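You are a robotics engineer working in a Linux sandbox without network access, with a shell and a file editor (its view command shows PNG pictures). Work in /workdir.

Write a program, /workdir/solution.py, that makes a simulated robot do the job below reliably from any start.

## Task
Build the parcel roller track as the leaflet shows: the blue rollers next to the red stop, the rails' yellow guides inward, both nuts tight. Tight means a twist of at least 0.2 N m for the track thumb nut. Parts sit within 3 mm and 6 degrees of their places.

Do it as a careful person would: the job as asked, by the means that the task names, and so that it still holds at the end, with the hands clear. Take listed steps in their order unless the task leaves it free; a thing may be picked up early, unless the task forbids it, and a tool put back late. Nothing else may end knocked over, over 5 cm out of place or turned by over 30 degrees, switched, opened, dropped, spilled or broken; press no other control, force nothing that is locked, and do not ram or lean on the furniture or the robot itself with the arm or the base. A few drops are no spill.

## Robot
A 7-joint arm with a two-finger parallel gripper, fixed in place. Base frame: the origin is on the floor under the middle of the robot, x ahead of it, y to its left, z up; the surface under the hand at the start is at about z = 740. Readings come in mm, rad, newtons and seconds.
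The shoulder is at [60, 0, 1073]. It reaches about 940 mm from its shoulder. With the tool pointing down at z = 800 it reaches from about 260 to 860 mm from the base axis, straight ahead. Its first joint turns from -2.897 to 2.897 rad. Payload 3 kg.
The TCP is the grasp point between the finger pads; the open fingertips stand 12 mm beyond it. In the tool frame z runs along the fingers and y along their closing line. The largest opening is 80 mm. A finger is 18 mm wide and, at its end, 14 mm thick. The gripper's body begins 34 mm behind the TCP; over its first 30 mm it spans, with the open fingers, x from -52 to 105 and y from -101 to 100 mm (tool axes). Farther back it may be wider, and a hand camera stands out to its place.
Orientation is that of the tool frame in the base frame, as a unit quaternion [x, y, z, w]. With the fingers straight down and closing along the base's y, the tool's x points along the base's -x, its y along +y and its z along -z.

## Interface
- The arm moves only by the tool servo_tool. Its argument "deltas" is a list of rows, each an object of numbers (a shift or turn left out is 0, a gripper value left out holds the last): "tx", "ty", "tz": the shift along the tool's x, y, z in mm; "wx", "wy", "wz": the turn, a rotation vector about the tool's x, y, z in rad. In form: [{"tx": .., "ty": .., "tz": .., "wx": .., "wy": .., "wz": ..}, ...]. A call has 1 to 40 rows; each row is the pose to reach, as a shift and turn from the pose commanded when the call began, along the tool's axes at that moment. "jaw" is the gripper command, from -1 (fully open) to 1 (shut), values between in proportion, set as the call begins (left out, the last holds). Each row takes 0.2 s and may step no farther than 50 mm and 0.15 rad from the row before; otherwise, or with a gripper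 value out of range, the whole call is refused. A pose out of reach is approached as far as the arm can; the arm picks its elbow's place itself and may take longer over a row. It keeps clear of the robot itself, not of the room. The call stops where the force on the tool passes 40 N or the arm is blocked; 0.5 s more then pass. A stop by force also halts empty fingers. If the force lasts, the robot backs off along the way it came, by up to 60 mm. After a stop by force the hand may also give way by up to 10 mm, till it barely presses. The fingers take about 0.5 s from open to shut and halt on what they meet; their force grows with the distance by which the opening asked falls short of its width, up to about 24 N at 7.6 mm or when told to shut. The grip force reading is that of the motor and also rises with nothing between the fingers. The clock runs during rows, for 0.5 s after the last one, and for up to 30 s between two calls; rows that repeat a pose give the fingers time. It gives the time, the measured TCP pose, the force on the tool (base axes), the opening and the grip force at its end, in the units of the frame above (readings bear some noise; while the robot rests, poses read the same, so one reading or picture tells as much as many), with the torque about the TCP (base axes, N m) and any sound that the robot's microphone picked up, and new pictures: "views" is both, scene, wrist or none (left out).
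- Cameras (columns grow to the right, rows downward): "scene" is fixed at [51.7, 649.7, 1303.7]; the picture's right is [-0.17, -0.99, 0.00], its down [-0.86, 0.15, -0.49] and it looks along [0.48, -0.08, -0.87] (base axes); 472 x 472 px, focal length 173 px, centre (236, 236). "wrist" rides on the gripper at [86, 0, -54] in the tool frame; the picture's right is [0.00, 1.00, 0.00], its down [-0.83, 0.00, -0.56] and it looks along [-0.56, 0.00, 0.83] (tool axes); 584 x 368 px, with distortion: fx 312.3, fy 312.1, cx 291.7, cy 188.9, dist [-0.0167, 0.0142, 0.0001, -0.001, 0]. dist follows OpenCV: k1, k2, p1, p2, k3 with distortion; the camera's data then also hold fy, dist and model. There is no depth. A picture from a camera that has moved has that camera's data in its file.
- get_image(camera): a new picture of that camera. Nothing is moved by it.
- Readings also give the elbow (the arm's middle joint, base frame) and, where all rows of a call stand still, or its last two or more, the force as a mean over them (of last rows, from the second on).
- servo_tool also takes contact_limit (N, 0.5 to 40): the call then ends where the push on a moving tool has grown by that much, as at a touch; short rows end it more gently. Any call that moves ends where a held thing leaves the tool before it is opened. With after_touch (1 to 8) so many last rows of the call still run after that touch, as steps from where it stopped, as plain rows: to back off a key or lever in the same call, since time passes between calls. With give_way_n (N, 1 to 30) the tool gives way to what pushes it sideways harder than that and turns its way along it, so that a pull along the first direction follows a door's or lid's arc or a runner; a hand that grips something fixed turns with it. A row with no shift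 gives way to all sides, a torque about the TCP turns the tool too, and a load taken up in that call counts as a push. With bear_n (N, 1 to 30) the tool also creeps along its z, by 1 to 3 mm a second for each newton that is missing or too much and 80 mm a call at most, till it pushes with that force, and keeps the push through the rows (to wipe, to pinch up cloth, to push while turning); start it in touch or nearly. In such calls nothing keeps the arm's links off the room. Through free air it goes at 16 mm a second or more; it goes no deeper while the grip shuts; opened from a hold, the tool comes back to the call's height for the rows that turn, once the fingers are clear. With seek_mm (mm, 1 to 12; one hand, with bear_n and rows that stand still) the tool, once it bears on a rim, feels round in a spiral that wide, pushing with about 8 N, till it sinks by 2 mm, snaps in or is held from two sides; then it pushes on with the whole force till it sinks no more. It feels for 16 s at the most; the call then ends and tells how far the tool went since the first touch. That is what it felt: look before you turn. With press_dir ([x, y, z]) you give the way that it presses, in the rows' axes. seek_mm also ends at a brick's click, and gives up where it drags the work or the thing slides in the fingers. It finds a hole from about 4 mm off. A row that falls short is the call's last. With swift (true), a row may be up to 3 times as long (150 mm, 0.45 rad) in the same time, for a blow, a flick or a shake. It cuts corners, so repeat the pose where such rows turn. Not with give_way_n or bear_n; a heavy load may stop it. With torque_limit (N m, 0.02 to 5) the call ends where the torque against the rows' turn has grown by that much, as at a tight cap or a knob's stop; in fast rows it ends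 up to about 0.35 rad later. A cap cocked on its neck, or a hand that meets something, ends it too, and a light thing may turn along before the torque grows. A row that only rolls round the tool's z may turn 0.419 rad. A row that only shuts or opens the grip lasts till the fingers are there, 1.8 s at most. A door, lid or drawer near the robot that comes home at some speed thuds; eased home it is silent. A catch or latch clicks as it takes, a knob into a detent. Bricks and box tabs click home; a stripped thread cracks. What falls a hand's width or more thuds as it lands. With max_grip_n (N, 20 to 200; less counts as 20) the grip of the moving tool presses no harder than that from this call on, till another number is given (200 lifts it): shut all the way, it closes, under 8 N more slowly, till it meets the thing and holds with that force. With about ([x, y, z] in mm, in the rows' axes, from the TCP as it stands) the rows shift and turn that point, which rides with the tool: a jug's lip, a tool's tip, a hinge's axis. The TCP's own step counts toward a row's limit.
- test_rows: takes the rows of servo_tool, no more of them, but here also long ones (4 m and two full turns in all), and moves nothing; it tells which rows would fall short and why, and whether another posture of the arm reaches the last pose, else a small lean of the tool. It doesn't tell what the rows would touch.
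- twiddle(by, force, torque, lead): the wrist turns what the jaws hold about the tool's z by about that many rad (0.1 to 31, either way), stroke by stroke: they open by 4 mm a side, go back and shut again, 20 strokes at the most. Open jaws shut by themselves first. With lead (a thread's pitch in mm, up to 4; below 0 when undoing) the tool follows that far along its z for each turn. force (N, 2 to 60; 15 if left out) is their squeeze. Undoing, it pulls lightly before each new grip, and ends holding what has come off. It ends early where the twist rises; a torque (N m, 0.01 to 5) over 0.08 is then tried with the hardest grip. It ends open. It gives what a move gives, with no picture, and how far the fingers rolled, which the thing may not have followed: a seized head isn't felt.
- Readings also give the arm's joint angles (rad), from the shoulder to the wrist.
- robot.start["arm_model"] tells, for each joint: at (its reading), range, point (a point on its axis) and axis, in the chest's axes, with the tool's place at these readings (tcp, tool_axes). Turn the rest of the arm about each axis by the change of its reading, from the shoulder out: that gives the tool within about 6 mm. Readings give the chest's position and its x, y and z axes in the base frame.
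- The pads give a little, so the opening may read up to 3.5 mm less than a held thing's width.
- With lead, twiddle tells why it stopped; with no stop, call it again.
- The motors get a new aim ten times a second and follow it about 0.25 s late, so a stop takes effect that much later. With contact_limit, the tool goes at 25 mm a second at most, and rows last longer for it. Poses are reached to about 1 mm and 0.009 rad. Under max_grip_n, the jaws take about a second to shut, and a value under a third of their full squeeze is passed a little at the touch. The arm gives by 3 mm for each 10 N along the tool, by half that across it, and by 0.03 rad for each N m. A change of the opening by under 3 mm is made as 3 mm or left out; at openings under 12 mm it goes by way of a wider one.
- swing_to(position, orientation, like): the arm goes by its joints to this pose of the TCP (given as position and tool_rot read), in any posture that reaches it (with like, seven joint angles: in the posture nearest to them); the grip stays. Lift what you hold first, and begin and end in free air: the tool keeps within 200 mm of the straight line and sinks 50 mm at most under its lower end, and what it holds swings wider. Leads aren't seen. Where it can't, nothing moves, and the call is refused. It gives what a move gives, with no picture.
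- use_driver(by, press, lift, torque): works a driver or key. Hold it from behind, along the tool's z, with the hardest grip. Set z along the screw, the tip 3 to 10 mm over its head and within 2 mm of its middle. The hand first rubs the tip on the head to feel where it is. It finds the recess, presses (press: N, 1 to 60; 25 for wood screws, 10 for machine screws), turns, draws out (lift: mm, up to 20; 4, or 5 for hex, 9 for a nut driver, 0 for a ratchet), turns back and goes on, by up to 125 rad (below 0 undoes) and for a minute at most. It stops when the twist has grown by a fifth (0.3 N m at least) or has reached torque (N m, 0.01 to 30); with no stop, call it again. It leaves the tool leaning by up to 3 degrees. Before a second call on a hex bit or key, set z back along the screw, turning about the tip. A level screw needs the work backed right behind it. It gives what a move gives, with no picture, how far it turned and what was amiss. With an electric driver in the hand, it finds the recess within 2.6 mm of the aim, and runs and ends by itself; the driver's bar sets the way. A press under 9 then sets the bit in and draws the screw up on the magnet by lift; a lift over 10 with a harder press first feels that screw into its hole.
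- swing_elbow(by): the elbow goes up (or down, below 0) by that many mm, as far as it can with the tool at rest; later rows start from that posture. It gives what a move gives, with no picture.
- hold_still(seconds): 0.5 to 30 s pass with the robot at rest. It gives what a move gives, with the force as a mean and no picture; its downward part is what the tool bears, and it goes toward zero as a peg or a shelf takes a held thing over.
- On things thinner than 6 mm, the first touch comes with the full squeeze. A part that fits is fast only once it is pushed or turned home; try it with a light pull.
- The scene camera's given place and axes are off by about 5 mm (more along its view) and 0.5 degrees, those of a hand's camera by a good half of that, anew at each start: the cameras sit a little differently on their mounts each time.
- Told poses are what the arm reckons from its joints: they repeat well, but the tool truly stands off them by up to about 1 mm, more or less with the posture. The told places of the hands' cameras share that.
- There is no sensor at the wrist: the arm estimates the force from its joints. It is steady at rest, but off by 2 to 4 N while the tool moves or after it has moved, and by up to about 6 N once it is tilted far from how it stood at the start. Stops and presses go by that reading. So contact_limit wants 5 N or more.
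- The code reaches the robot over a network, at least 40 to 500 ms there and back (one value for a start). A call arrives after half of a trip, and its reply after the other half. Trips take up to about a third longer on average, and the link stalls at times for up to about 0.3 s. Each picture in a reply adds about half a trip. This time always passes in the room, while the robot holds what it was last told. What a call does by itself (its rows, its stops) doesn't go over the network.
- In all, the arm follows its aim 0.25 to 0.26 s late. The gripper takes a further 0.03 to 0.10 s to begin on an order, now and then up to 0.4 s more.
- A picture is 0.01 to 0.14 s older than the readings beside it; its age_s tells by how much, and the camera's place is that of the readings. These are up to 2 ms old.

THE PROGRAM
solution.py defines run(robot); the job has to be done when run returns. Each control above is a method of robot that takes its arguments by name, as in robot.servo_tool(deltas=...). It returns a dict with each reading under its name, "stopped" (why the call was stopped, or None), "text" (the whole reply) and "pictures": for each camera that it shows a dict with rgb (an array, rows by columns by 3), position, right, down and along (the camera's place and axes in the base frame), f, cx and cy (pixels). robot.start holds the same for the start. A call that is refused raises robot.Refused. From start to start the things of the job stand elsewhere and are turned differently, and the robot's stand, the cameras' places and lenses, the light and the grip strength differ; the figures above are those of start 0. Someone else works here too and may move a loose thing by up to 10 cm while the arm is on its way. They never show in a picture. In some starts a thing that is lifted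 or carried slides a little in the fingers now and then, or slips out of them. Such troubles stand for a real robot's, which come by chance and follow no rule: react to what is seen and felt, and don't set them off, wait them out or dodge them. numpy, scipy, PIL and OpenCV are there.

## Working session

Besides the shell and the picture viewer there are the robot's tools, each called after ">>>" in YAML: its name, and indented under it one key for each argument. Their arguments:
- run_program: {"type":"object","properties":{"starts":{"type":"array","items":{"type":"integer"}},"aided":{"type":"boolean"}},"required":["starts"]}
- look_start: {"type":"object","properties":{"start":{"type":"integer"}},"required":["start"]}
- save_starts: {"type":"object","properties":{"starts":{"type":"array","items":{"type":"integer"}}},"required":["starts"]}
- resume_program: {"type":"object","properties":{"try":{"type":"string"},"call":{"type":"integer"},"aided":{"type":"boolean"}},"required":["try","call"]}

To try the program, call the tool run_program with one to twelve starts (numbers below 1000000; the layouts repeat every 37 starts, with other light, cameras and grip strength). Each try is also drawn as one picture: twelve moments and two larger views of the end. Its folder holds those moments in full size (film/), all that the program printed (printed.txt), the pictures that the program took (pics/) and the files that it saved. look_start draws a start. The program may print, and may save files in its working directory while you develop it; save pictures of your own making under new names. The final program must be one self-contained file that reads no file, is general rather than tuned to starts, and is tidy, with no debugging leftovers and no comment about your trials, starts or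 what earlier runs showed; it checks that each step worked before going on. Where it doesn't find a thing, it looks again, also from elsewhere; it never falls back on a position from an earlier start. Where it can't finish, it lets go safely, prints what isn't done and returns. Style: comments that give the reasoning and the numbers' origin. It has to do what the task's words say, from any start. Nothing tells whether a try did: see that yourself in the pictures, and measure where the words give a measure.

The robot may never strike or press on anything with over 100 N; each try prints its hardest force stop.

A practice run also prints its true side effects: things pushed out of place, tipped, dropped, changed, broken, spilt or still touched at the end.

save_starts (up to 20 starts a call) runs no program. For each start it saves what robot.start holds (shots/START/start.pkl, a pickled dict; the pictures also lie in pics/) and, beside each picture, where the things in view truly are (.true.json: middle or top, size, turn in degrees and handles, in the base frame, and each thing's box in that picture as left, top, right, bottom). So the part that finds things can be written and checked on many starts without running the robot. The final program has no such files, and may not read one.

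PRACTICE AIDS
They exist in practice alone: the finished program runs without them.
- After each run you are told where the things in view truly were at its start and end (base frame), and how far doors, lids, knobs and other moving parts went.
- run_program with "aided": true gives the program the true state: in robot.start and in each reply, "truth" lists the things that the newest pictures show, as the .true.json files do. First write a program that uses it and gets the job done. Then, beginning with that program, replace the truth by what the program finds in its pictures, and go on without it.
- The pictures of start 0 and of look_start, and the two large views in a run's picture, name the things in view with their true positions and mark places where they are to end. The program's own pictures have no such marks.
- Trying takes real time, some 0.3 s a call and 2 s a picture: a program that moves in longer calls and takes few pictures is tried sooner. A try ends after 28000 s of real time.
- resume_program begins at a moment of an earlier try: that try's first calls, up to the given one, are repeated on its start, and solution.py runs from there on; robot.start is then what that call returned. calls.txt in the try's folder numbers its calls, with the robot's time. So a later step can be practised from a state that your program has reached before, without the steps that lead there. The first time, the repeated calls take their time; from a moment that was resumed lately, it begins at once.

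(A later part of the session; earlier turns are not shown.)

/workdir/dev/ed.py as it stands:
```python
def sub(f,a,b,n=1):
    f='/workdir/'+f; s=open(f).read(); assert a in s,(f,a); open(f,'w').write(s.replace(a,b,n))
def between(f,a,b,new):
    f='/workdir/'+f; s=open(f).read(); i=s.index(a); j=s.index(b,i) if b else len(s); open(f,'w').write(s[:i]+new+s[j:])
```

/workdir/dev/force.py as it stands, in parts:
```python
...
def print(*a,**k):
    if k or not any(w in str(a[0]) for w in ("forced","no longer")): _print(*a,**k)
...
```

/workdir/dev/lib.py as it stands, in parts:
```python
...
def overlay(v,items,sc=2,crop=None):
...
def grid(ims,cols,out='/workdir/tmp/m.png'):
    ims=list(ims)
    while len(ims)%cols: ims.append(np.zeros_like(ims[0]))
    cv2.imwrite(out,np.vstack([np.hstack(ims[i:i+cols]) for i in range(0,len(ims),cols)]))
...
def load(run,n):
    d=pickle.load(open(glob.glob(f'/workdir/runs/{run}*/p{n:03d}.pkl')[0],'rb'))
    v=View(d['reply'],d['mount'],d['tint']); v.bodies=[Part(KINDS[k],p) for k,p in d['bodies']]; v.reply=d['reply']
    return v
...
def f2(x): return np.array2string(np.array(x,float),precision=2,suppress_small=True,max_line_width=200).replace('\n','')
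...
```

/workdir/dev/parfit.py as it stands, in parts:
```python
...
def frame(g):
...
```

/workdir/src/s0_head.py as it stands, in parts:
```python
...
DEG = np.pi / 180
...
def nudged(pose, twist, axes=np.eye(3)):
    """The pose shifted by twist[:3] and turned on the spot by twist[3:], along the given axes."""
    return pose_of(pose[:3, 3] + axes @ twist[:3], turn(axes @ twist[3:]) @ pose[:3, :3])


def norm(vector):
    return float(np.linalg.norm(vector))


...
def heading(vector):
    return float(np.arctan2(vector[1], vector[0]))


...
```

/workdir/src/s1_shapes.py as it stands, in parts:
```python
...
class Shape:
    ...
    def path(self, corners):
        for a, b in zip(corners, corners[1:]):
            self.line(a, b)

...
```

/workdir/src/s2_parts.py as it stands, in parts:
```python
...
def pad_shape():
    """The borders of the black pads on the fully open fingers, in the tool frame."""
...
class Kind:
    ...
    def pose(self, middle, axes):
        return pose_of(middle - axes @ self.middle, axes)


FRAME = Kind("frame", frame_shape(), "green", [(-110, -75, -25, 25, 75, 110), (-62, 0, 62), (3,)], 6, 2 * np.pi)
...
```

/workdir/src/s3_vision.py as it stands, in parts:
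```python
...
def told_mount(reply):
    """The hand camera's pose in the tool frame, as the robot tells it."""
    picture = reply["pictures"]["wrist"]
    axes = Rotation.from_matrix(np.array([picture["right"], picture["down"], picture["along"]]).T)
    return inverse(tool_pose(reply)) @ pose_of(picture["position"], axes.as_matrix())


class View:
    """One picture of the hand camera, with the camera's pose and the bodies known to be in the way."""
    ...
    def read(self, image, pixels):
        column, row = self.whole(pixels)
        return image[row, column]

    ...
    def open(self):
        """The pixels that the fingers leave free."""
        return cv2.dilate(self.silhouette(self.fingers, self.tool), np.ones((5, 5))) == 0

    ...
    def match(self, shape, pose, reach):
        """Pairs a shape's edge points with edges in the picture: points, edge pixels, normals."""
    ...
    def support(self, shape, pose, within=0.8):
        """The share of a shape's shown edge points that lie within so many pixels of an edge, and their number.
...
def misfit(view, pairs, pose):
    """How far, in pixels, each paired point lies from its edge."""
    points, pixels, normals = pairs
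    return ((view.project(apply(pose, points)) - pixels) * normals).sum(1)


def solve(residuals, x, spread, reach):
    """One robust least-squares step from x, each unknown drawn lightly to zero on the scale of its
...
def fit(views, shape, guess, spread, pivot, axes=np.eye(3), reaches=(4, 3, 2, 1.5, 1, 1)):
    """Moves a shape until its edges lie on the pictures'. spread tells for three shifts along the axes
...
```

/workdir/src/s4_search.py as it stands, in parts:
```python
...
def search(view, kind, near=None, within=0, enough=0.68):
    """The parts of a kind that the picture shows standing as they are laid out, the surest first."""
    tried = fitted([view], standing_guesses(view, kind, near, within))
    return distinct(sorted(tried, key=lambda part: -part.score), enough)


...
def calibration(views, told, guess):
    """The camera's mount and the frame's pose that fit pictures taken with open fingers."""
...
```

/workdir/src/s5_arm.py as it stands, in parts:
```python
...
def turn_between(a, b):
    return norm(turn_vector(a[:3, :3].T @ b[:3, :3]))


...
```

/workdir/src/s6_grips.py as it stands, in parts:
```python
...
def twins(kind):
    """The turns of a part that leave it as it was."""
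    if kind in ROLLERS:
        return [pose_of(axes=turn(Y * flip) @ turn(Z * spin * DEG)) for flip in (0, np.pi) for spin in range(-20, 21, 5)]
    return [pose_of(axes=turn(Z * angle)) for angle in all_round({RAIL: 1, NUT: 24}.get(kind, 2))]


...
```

```bash
cd /workdir; cat dev/devlog.py; head -40 runs/031_start132/log.txt; ls runs | tail -40
```

```text
import time, pickle
def _fmt(x):
    if isinstance(x,np.ndarray): return '['+' '.join(f'{v:.2f}' for v in x.ravel())+']'
    if isinstance(x,(float,np.floating)): return f'{x:.2f}'
    if isinstance(x,(list,tuple)): return '('+' '.join(map(_fmt,x))+')'
    return str(x)
_log=open('log.txt','w')
def note(*a): print(*map(_fmt,a),file=_log,flush=True)
_view=Bench.view; _n=[0]
def _saving(self):
    r=dict(self.arm.reply); _n[0]+=1
    pickle.dump(dict(reply=r,mount=self.mount,tint=self.tint,bodies=[(b.kind.name,b.pose) for b in self.bodies()]),open(f'p{_n[0]:03d}.pkl','wb'))
    _log.write(f'[p{_n[0]}]')
    return _view(self)
Bench.view=_saving
[p1]frame? [343.90 560.76 743.00] 0.49 ((0.57 1.00 0.00 0.62))
[p2][p3][p4][p5]calibrated [90.42 -2.97 -55.21] (0.35 0.29) [348.03 564.54 739.27] -42.86
[p6]frame? [343.41 564.14 743.00] 0.53 ((0.53 1.00 0.00 1.00))
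[p7][p8][p9][p10]calibrated [92.48 25.88 -44.39] (0.29 0.31) [347.31 565.51 739.89] 126.72
[p11][p12]frame? [343.01 560.81 743.00] 0.63 ((0.63 1.00 0.00 0.92))
[p13]  untwist [-0.35 -0.20 1.50 2.18 0.24 0.98 -0.17]
  untwisted [0.72 -0.01 0.47 2.19 0.01 0.96 0.00] None
[p14][p15][p16]calibrated [86.36 -9.40 -54.23] (0.30 0.26) [348.31 564.60 739.56] -41.90
[p17]frame? [339.27 562.79 743.00] 0.59 ((0.59 0.94 0.00 1.00))
[p18]  untwist [-0.64 0.05 1.84 2.19 -0.06 0.96 0.04]
  untwisted [0.84 -0.02 0.35 2.19 0.00 0.96 0.00] None
[p19][p20][p21]calibrated [85.12 -12.13 -51.80] (0.30 0.25) [344.94 567.53 739.71] -41.42
[p22]NOT DONE the frame is nowhere to be seen
026_start34
026_start35
027_start35
028_start35
029_start36
029_start48
029_start53
029_start54
029_start58
029_start66
029_start67
029_start68
029_start69
029_start70
029_start72
029_start85
030_start111
030_start112
030_start113
030_start114
030_start115
030_start116
030_start117
030_start118
030_start119
030_start120
030_start121
030_start122
031_start123
031_start124
031_start125
031_start126
031_start127
031_start128
031_start129
031_start130
031_start131
031_start132
031_start133
031_start134
```

```bash
cd /workdir; cat > tmp/c1.py <<'E'
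exec(open('/workdir/dev/lib.py').read())
run='031_start132'
v0=load(run,1)
g=search(v0,FRAME,enough=0.35)[0]
print(f2(g.pose[:3,3]),heading(g.pose[:3,0])/DEG)
vs=[load(run,n) for n in (2,3,4,5)]
told=told_mount(vs[0].reply)
print(f2(told[:3,3]), vs[0].focal, vs[0].centre, vs[0].lens)
ims=[overlay(v,[(FRAME.shape,g.pose),(pad_shape(),v.tool)],1.5) for v in vs]
grid(ims,2)
E
python tmp/c1.py; ls runs/031_start132 | head -50
```

```text
[343.9  560.76 740.  ] -40.25173217318921
[ 86.14   0.21 -53.31] [312.3 312.1] [291.7 188.9] [-0.0167  0.0142  0.0001 -0.001   0.    ]
calls.txt
film
film.png
log.txt
p001.pkl
p002.pkl
p003.pkl
p004.pkl
p005.pkl
p006.pkl
p007.pkl
p008.pkl
p009.pkl
p010.pkl
p011.pkl
p012.pkl
p013.pkl
p014.pkl
p015.pkl
p016.pkl
p017.pkl
p018.pkl
p019.pkl
p020.pkl
p021.pkl
p022.pkl
pics
printed.txt
solution.py
```

View /workdir/tmp/m.png

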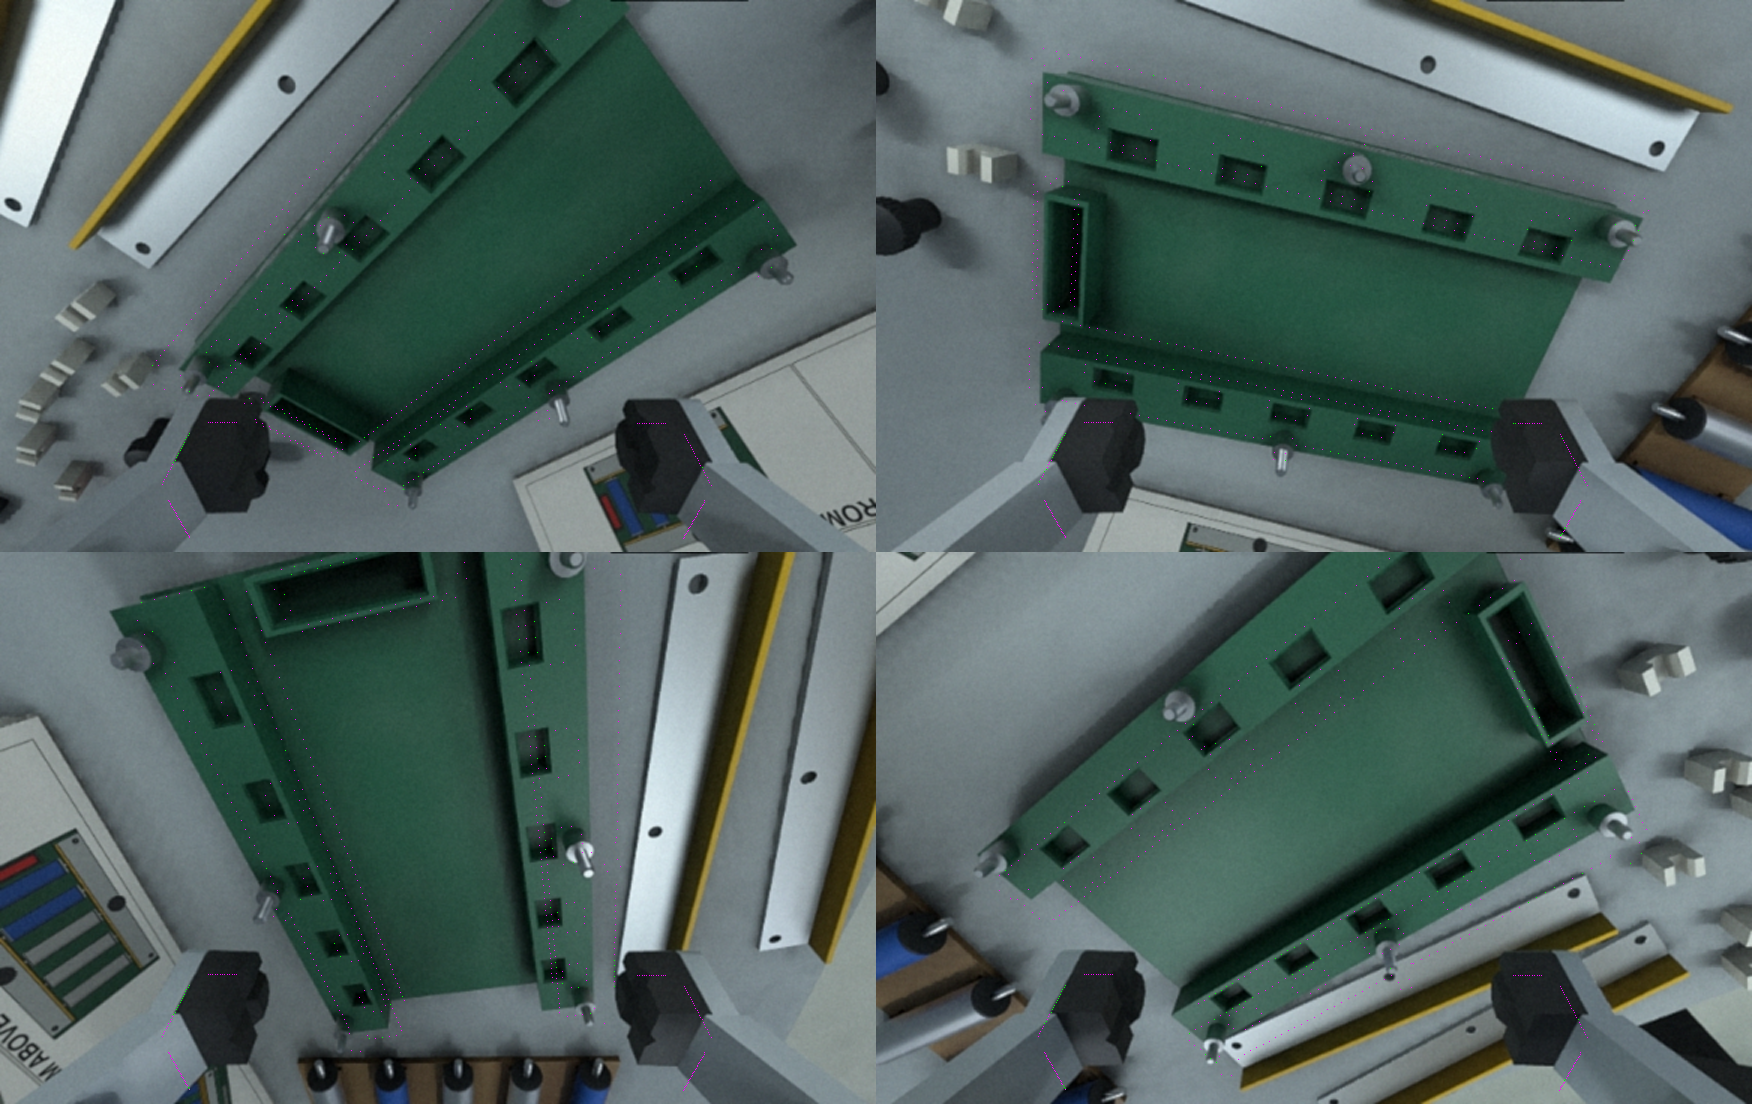

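```bash
cd /workdir; grep -h -m1 "calibrated" runs/0[23]*/log.txt | sed 's/.*calibrated//' | sort -u | awk '{print}' | head -100; grep -n "FRAME =" -A6 src/s2_parts.py; grep -n "def twins" -A12 src/*.py; grep -n "def nudged" -A8 src/*.py
```

```text
 [79.54 0.96 -49.36] (0.89 0.76) [373.55 603.57 739.90] -47.08
 [82.77 0.39 -53.04] (0.94 0.82) [342.25 586.79 740.68] -39.85
 [83.09 0.72 -50.80] (0.86 0.77) [338.37 617.08 740.53] -42.00
 [83.36 -1.21 -53.26] (0.84 0.72) [370.65 595.18 739.82] -56.50
 [83.37 -1.15 -53.23] (0.80 0.69) [370.65 595.15 739.70] -56.55
 [83.37 0.31 -51.32] (0.94 0.81) [383.92 610.21 740.59] -42.18
 [83.60 -1.61 -53.73] (0.92 0.80) [367.01 619.90 740.71] -52.58
 [83.77 -0.77 -51.49] (0.84 0.72) [371.60 602.75 739.69] -56.66
 [83.93 0.57 -53.60] (0.93 0.80) [355.25 606.42 740.40] -59.14
 [84.11 -3.03 -53.22] (0.89 0.76) [698.86 182.39 742.68] -92.11
 [84.19 0.29 -53.18] (0.90 0.79) [350.76 597.25 740.04] -34.88
 [84.43 2.25 -51.26] (0.82 0.72) [342.62 586.36 740.06] -39.80
 [84.55 2.01 -49.76] (0.88 0.77) [312.99 595.14 740.03] -42.80
 [84.75 1.11 -55.38] (0.88 0.76) [327.41 598.48 740.30] -43.78
 [84.94 -0.20 -51.48] (0.89 0.78) [370.27 593.67 739.40] -49.37
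 [84.95 -2.55 -53.02] (0.94 0.80) [364.51 627.34 739.67] -44.74
 [85.02 0.03 -53.84] (0.90 0.76) [339.10 615.63 740.22] -47.07
 [85.15 -1.12 -53.54] (0.91 0.78) [349.98 570.39 740.15] -43.18
 [85.15 -1.46 -50.73] (0.88 0.74) [336.33 616.26 739.49] -41.98
 [85.47 0.40 -52.47] (0.47 0.43) [384.71 577.94 740.44] -49.19
 [85.54 1.03 -53.25] (0.90 0.77) [377.41 598.96 740.06] -46.87
 [85.69 1.68 -55.80] (0.91 0.79) [346.15 577.82 740.36] -49.24
 [85.71 -0.15 -53.67] (0.87 0.75) [370.43 595.59 740.73] -56.41
 [85.74 0.52 -54.42] (0.89 0.77) [366.05 627.53 740.84] -44.92
 [85.90 -0.70 -54.37] (0.94 0.80) [386.62 591.49 740.71] -46.01
 [85.90 1.99 -55.51] (0.84 0.74) [349.11 577.80 739.50] -37.07
 [86.11 -2.86 -55.13] (0.89 0.76) [326.77 597.65 739.94] -43.90
 [86.12 -0.89 -51.76] (0.91 0.77) [346.76 604.38 740.18] -53.24
 [86.20 -0.81 -56.37] (0.92 0.80) [348.53 575.66 740.49] -48.35
 [86.27 -0.20 -54.25] (0.90 0.78) [386.44 591.31 740.41] -45.94
 [86.32 -0.68 -54.71] (0.88 0.76) [350.53 597.48 740.23] -34.79
 [86.37 -0.56 -51.50] (0.88 0.77) [378.46 612.11 739.67] -42.09
 [86.54 -0.26 -57.55] (0.92 0.78) [677.79 175.19 740.80] -76.09
 [86.54 -4.04 -57.62] (0.93 0.80) [349.08 569.58 739.10] -43.32
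 [86.72 1.18 -52.42] (0.92 0.80) [349.40 607.38 740.27] -37.90
 [86.75 -2.32 -54.55] (0.92 0.79) [379.82 615.58 740.13] -43.59
 [86.78 -2.16 -55.25] (0.91 0.79) [349.86 577.47 740.25] -37.14
 [86.89 -2.19 -55.06] (0.94 0.80) [349.67 577.51 740.34] -37.16
 [87.05 2.97 -51.87] (0.87 0.76) [362.46 590.72 740.11] -44.47
 [87.11 1.55 -55.03] (0.96 0.81) [676.61 178.02 739.75] -75.94
 [87.12 0.29 -56.88] (0.94 0.80) [354.98 569.59 740.24] -40.00
 [87.20 -1.18 -53.92] (0.93 0.79) [375.31 602.50 739.92] -47.21
 [87.30 -0.73 -52.74] (0.94 0.81) [333.42 592.39 740.06] -47.92
 [87.30 1.11 -57.80] (0.93 0.81) [696.84 182.48 741.09] -92.11
 [87.31 0.08 -56.85] (0.94 0.81) [354.76 569.58 740.18] -39.95
 [87.31 0.21 -56.06] (0.95 0.81) [313.20 595.49 740.24] -42.84
 [87.45 0.68 -56.25] (0.92 0.80) [701.23 151.97 740.68] -93.41
 [87.57 -0.86 -58.00] (0.83 0.75) [378.90 611.48 739.79] -42.16
 [87.62 1.32 -55.02] (0.95 0.80) [350.66 572.66 740.26] -40.32
 [87.77 -1.00 -53.44] (0.92 0.80) [357.88 608.60 740.70] -38.94
 [87.81 -2.60 -54.67] (0.88 0.74) [383.20 606.52 740.40] -51.94
 [87.82 -0.85 -55.39] (0.93 0.79) [337.18 589.93 740.14] -43.05
 [87.95 -2.42 -58.33] (0.90 0.77) [677.61 176.41 740.04] -76.09
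 [88.37 -1.20 -58.17] (0.90 0.78) [372.44 576.69 740.91] -45.63
 [88.46 -1.89 -55.35] (0.85 0.73) [333.91 592.34 739.88] -47.83
 [88.54 -2.27 -55.64] (0.95 0.81) [342.82 625.33 740.31] -45.56
 [88.67 -0.87 -58.66] (0.94 0.81) [363.35 590.85 739.99] -44.56
 [89.03 0.01 -56.97] (0.91 0.78) [350.11 606.24 740.15] -38.14
 [89.26 -1.58 -57.60] (0.96 0.83) [369.65 595.28 740.10] -56.36
 [89.60 -1.91 -57.82] (0.88 0.78) [348.30 577.69 740.13] -37.02
 [89.87 -0.89 -56.36] (0.95 0.81) [372.79 575.72 740.22] -45.79
 [90.08 1.95 -55.34] (0.80 0.92) [350.76 572.11 739.81] 139.70
 [90.42 -2.97 -55.21] (0.35 0.29) [348.03 564.54 739.27] -42.86
 [90.48 0.79 -56.19] (0.92 0.79) [338.54 615.77 740.32] -47.09
 [90.55 -1.87 -60.91] (0.87 0.75) [355.45 565.62 740.37] -48.35
 [90.94 0.83 -57.12] (0.94 0.80) [357.92 607.43 739.83] -39.07
 [91.53 0.18 -55.68] (0.95 0.81) [354.14 605.95 739.91] -59.05
 [92.78 26.42 -46.22] (0.29 0.26) [362.50 590.71 739.66] -64.52
155:FRAME = Kind("frame", frame_shape(), "green", [(-110, -75, -25, 25, 75, 110), (-62, 0, 62), (3,)], 6, 2 * np.pi)
156-LEAFLET = Kind("leaflet", leaflet_shape(), "paper", [(-195, -10, 10, 195), (15, 55, 95, 135), (-1,)], 8, 2 * np.pi,
157-               stance=turn(X * 60 * DEG))
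158-BLOCK = Kind("block", block_shape(), "cream", [(-7, 7), (-3, 3), (5, 11, 18)], 1.5, np.pi, axis=Y)
159-ROLLERS = STEEL, BLUE = [Kind(f"{colour} roller", roller_shape(), colour, [(-5, 5), (-5, 5), (-36, -12, 12, 36)],
160-                              3, np.pi, stance=LEVEL, raised=6.1)         # they lie on a board
161-                         for colour in ("steel", "blue")]
src/s6_grips.py:84:def twins(kind):
src/s6_grips.py-85-    """The turns of a part that leave it as it was."""
src/s6_grips.py-86-    if kind in ROLLERS:
src/s6_grips.py-87-        return [pose_of(axes=turn(Y * flip) @ turn(Z * spin * DEG)) for flip in (0, np.pi) for spin in range(-20, 21, 5)]
src/s6_grips.py-88-    return [pose_of(axes=turn(Z * angle)) for angle in all_round({RAIL: 1, NUT: 24}.get(kind, 2))]
src/s6_grips.py-89-
src/s6_grips.py-90-
src/s6_grips.py-91-THREAD = 6.4                              # how high over the rail a nut rests on its stud before it is turned
src/s6_grips.py-92-
src/s6_grips.py-93-
src/s6_grips.py-94-class Seat:
src/s6_grips.py-95-    """Where a part belongs, in the frame's coordinates."""
src/s6_grips.py-96-
src/s0_head.py:61:def nudged(pose, twist, axes=np.eye(3)):
src/s0_head.py-62-    """The pose shifted by twist[:3] and turned on the spot by twist[3:], along the given axes."""
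src/s0_head.py-63-    return pose_of(pose[:3, 3] + axes @ twist[:3], turn(axes @ twist[3:]) @ pose[:3, :3])
src/s0_head.py-64-
src/s0_head.py-65-
src/s0_head.py-66-def norm(vector):
src/s0_head.py-67-    return float(np.linalg.norm(vector))
src/s0_head.py-68-
src/s0_head.py-69-
```

```bash
cd /workdir; cat > tmp/c2.py <<'E'
exec(open('/workdir/dev/lib.py').read())
def calibration2(views, told, guess):
    def unknowns(x):
        mount = nudged(told, x[:6])
        for view in views:
            view.pose = view.tool @ mount
        return mount, nudged(guess, np.r_[x[6:9], 0, 0, x[9]])

    def residuals(x):
        _, pose = unknowns(x)
        return np.concatenate([misfit(view, each, pose) for view, each in zip(views, on_frame)]
                              + [misfit(view, each, view.tool) for view, each in zip(views, on_pads)])

    def by_itself(view):
        rough = [frame.pose for frame in search(view, FRAME, guess[:3, 3], 60, enough=0)] + [guess]
        rough = min((rough[0] @ twin for twin in twins(FRAME)), key=lambda pose: turn_between(pose, guess))
        pose=fit([view], FRAME.shape, rough, (5, 5, 5, 0.02, 0.02, 0.02), FRAME.middle, reaches=(6,4,3,2,1.5,1))
        info.append(view.support(FRAME.shape,pose)[0])
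        return view.match(FRAME.shape, pose, 1.5)
    x, pads = np.zeros(10), pad_shape()
    spread=np.array([3, 3, 3, 0.01, 0.01, 0.01, 5, 5, 0.1, 0.03])
    on_frame, on_pads = [by_itself(view) for view in views], []
    for reach in (40,10,4):
        x = solve(residuals, x, spread, reach)
    for reach in (5, 4, 3, 3, 5, 4, 3, 2, 2, 1.5, 1, 1):
        _, pose = unknowns(x)
        on_frame = [view.match(FRAME.shape, pose, reach) for view in views]
        on_pads = [view.match(pads, view.tool, reach) for view in views]
        x = solve(residuals, x, spread, reach)
    return unknowns(x)
if __name__=='__main__':
  run='031_start132'
  for first,ns in ((1,(2,3,4,5)),(6,(7,8,9,10)),(12,(13,14,15,16)),(17,(18,19,20,21))):
    v0=load(run,first)
    g=search(v0,FRAME,enough=0.35)[0]
    vs=[load(run,n) for n in ns]
    told=told_mount(vs[0].reply)
    info=[]
    t=time.time()
    m,p=calibration2(vs,told,g.pose)
    print(f2(info),f2(m[:3,3]),f2(Rotation.from_matrix(told[:3,:3].T@m[:3,:3]).as_rotvec()/DEG),f2(p[:3,3]),heading(p[:3,0])/DEG,f2([v.support(FRAME.shape,p)[0] for v in vs]),f2([v.support(pad_shape(),v.tool)[0] for v in vs]),time.time()-t)
    if first==1: grid([overlay(v,[(FRAME.shape,p),(pad_shape(),v.tool)],1.5) for v in vs],2)
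E
python tmp/c2.py
```

```text
[0.77 0.96 0.86 0.89] [ 84.18  -0.8  -57.83] [-0.23 -0.02  0.  ] [350.65 572.13 739.96] -40.25914282686114 [0.89 0.96 0.86 0.9 ] [0.96 0.96 0.99 0.99] 11.711533546447754
[0.75 0.55 0.76 0.73] [ 84.18  -0.89 -57.85] [-0.29 -0.06  0.08] [350.71 572.13 740.2 ] 139.74642188154866 [0.83 0.73 0.76 0.78] [0.97 0.98 1.   0.97] 11.850013017654419
[0.87 0.95 0.88 0.87] [ 84.21  -0.45 -57.76] [-0.27 -0.24  0.13] [351.01 572.37 740.1 ] -40.40986626682161 [0.8  0.94 0.88 0.85] [0.98 0.96 0.99 0.99] 12.572753429412842
[0.63 0.94 0.89 0.88] [ 84.14  -0.33 -57.83] [-0.28 -0.29  0.01] [350.94 572.42 740.09] -40.432522908428595 [0.86 0.91 0.87 0.9 ] [0.99 0.99 1.   0.98] 12.272222518920898
```

```bash
cd /workdir; cat > tmp/ed1.py <<'E'
exec(open('/workdir/dev/ed.py').read())
s=open('/workdir/src/s4_search.py').read()
i=s.index('    x, pads = np.zeros(10), pad_shape()')
s=s[:i]+'''    def matched_alone(view):
        """The guess and the told mount together may put the frame 20 px off, among the wrong edges."""
        rough = [*(frame.pose for frame in search(view, FRAME, guess[:3, 3], 50, enough=0)), guess][0]
        rough = min((rough @ twin for twin in twins(FRAME)), key=lambda pose: turn_between(pose, guess))
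        pose = fit([view], FRAME.shape, rough, (5, 5, 5, 0.02, 0.02, 0.02), FRAME.middle, reaches=(6, 4, 3, 2, 1.5, 1))
        return view.match(FRAME.shape, pose, 1.5)

    x, spread = np.zeros(10), np.array([3, 3, 3, 0.01, 0.01, 0.01, 5, 5, 0.1, 0.03])
    on_frame, on_pads, pads = [matched_alone(view) for view in views], [], pad_shape()
    for reach in (40, 10, 4):
        x = solve(residuals, x, spread, reach)
    for reach in (5, 4, 3, 3, 5, 4, 3, 2, 2, 1.5, 1, 1):
        _, pose = unknowns(x)
        on_frame = [view.match(FRAME.shape, pose, reach) for view in views]
        on_pads = [view.match(pads, view.tool, reach) for view in views]
        x = solve(residuals, x, spread, reach)
    return unknowns(x)

'''
open('/workdir/src/s4_search.py','w').write(s)
E
python tmp/ed1.py; tail -c 300 src/s4_search.py | cat -A | tail -5; head -5 src/s5_arm.py
cat > tmp/c3.py <<'E'
exec(open('/workdir/dev/lib.py').read())
import re
half=int(sys.argv[1]); rng=np.random.default_rng(half)
runs=sorted(glob.glob('/workdir/runs/029*')+glob.glob('/workdir/runs/03*'))[half::2]
for r in runs:
    log=open(r+'/log.txt').read(); run=os.path.basename(r)
    m=re.search(r'\[p(\d+)\]frame\?.*?\[p(\d+)\]calibrated',log,re.S)
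    first,last=int(m[1]),int(m[2])
    if not os.path.exists(f'{r}/p{last+1:03d}.pkl'): continue
    d=pickle.load(open(f'{r}/p{last+1:03d}.pkl','rb'))
    true=d['mount']
    if not d['bodies']: continue
    fp=d['bodies'][0][1]
    e=rng.normal(size=3); e*=rng.uniform(6,11)/norm(e); w=rng.normal(size=3); w*=rng.uniform(0.4,1.0)*DEG/norm(w)
    told=nudged(true,np.r_[e,w])
    def ld(n): return View(pickle.load(open(f'{r}/p{n:03d}.pkl','rb'))['reply'],told)
    g=search(ld(first),FRAME,enough=0.35)
    if not g: print(run,f2(e),'no guess',flush=True); continue
    vs=[ld(n) for n in range(last-3,last+1)]
    t=time.time()
    mm,p=calibration(vs,told,g[0].pose)
    sup=[np.mean([v.support(FRAME.shape,p@tw)[0] for v in vs]) for tw in twins(FRAME)]
    print(run,f2(e),'guess off',round(norm(g[0].pose[:3,3]-fp[:3,3]),1),'mount err',f2(mm[:3,3]-true[:3,3]),'frame err',f2(p[:3,3]-fp[:3,3]),f2(sup),round(time.time()-t),flush=True)
E
(python tmp/c3.py 0 > tmp/c3_0.txt 2>&1 &) ; python tmp/c3.py 1 > tmp/c3_1.txt 2>&1; sleep 20; cat tmp/c3_0.txt tmp/c3_1.txt
```

```text
        on_frame = [view.match(FRAME.shape, pose, reach) for view in views]$
        on_pads = [view.match(pads, view.tool, reach) for view in views]$
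        x = solve(residuals, x, spread, reach)$
    return unknowns(x)$
$
# ---------------------------------------------------------------- the arm

class Trouble(Exception):
    """A step went wrong in a way that another try may mend."""

029_start36 [ 1.15 -1.21  5.85] guess off 10.1 mount err [0. 0. 0.] frame err [ 0.  0. -0.] [0.88 0.74] 17
029_start53 [-2.68 -4.83 -2.38] guess off 5.8 mount err [-0. -0. -0.] frame err [-0. -0.  0.] [0.9  0.77] 17
029_start58 [-5.87 -3.41  4.44] guess off 6.9 mount err [-0. -0. -0.] frame err [-0.  0.  0.] [0.95 0.8 ] 16
029_start67 [ 8.39  0.87 -6.91] guess off 5.1 mount err [ 0. -0. -0.] frame err [ 0.  0. -0.] [0.94 0.81] 17
029_start69 [-1.99  6.77  2.69] guess off 7.1 mount err [0. 0. 0.] frame err [-0.  0.  0.] [0.94 0.81] 16
029_start72 [-4.06  4.88  4.34] guess off 8.8 mount err [0. 0. 0.] frame err [ 0. -0.  0.] [0.93 0.81] 16
030_start111 [5.74 4.19 1.14] guess off 14.3 mount err [ 0. -0.  0.] frame err [-0. -0. -0.] [0.93 0.8 ] 14
030_start113 [ 1.87  3.03 -5.15] guess off 14.6 mount err [-0.  0. -0.] frame err [ 0. -0. -0.] [0.94 0.82] 17
030_start115 [ 2.15 -1.69 10.36] guess off 6.8 mount err [0. 0. 0.] frame err [-0.  0.  0.] [0.95 0.81] 16
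030_start117 [ 5.08 -3.13  9.21] guess off 24.5 mount err [ 0. -0.  0.] frame err [-0. -0.  0.] [0.91 0.78] 16
030_start119 [ 2.4  -8.05 -4.8 ] guess off 6.9 mount err [ 0. -0. -0.] frame err [-0.  0.  0.] [0.9  0.78] 15
030_start121 [-4.16  9.31 -1.58] guess off 16.8 mount err [0. 0. 0.] frame err [-0.  0.  0.] [0.84 0.71] 15
031_start123 [ 0.78 -2.85 -6.52] guess off 6.6 mount err [-0. -0.  0.] frame err [-0. -0. -0.] [0.9  0.79] 14
031_start125 [ 4.94 -7.25 -4.04] guess off 3.1 mount err [-0.  0. -0.] frame err [ 0.  0. -0.] [0.82 0.72] 14
031_start127 [-0.66  1.76  6.04] guess off 9.3 mount err [-0.  0.  0.] frame err [ 0.  0. -0.] [0.96 0.81] 12
029_start48 [3.91 9.29 3.73] guess off 13.5 mount err [-0.  0. -0.] frame err [-0. -0.  0.] [0.87 0.75] 18
029_start54 [6.75 5.45 0.53] guess off 13.2 mount err [0. 0. 0.] frame err [-0.  0.  0.] [0.88 0.78] 15
029_start66 [ 0.35 -2.56 -6.84] guess off 14.5 mount err [-0.  0. -0.] frame err [ 0. -0. -0.] [0.92 0.8 ] 17
029_start68 [-6.05 -4.22 -0.39] guess off 11.8 mount err [-0.  0.  0.] frame err [-0.  0. -0.] [0.9  0.78] 7
029_start70 [-1.08  5.82  1.84] guess off 8.1 mount err [0. 0. 0.] frame err [0. 0. 0.] [0.89 0.76] 11
029_start85 [-8.9  -4.95 -0.52] guess off 7.9 mount err [-0. -0. -0.] frame err [-0.  0. -0.] [0.96 0.83] 11
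030_start112 [3.7  5.55 2.  ] guess off 1.8 mount err [0. 0. 0.] frame err [-0.  0.  0.] [0.93 0.8 ] 8
030_start114 [ 4.35 -0.1  -5.95] guess off 6.2 mount err [-0. -0. -0.] frame err [-0. -0. -0.] [0.91 0.77] 17
030_start116 [ 3.58 -8.36  4.22] guess off 7.0 mount err [ 0. -0. -0.] frame err [-0. -0.  0.] [0.93 0.79] 17
030_start118 [-6.69  6.21  2.09] guess off 15.3 mount err [ 0. -0.  0.] frame err [-0.  0.  0.] [0.92 0.8 ] 7
030_start120 [ 4.34  1.08 -9.12] guess off 10.2 mount err [ 0. -0. -0.] frame err [ 0. -0. -0.] [0.94 0.8 ] 17
031_start124 [3.27 3.43 6.42] guess off 9.9 mount err [0. 0. 0.] frame err [-0.  0.  0.] [0.83 0.74] 16
031_start126 [-0.9   0.21 -9.22] guess off 4.3 mount err [-0. -0. -0.] frame err [-0. -0. -0.] [0.9  0.76] 16
031_start128 [ 8.64  2.71 -6.21] guess off 4.8 mount err [0. 0. 0.] frame err [ 0. -0.  0.] [0.84 0.73] 15
031_start130 [-1.73  7.68  0.31] guess off 12.7 mount err [ 0. -0.  0.] frame err [-0.  0.  0.] [0.86 0.77] 10
031_start134 [ 3.83 -3.84 -6.21] guess off 13.5 mount err [ 0. -0. -0.] frame err [ 0. -0.  0.] [0.92 0.8 ] 13
```

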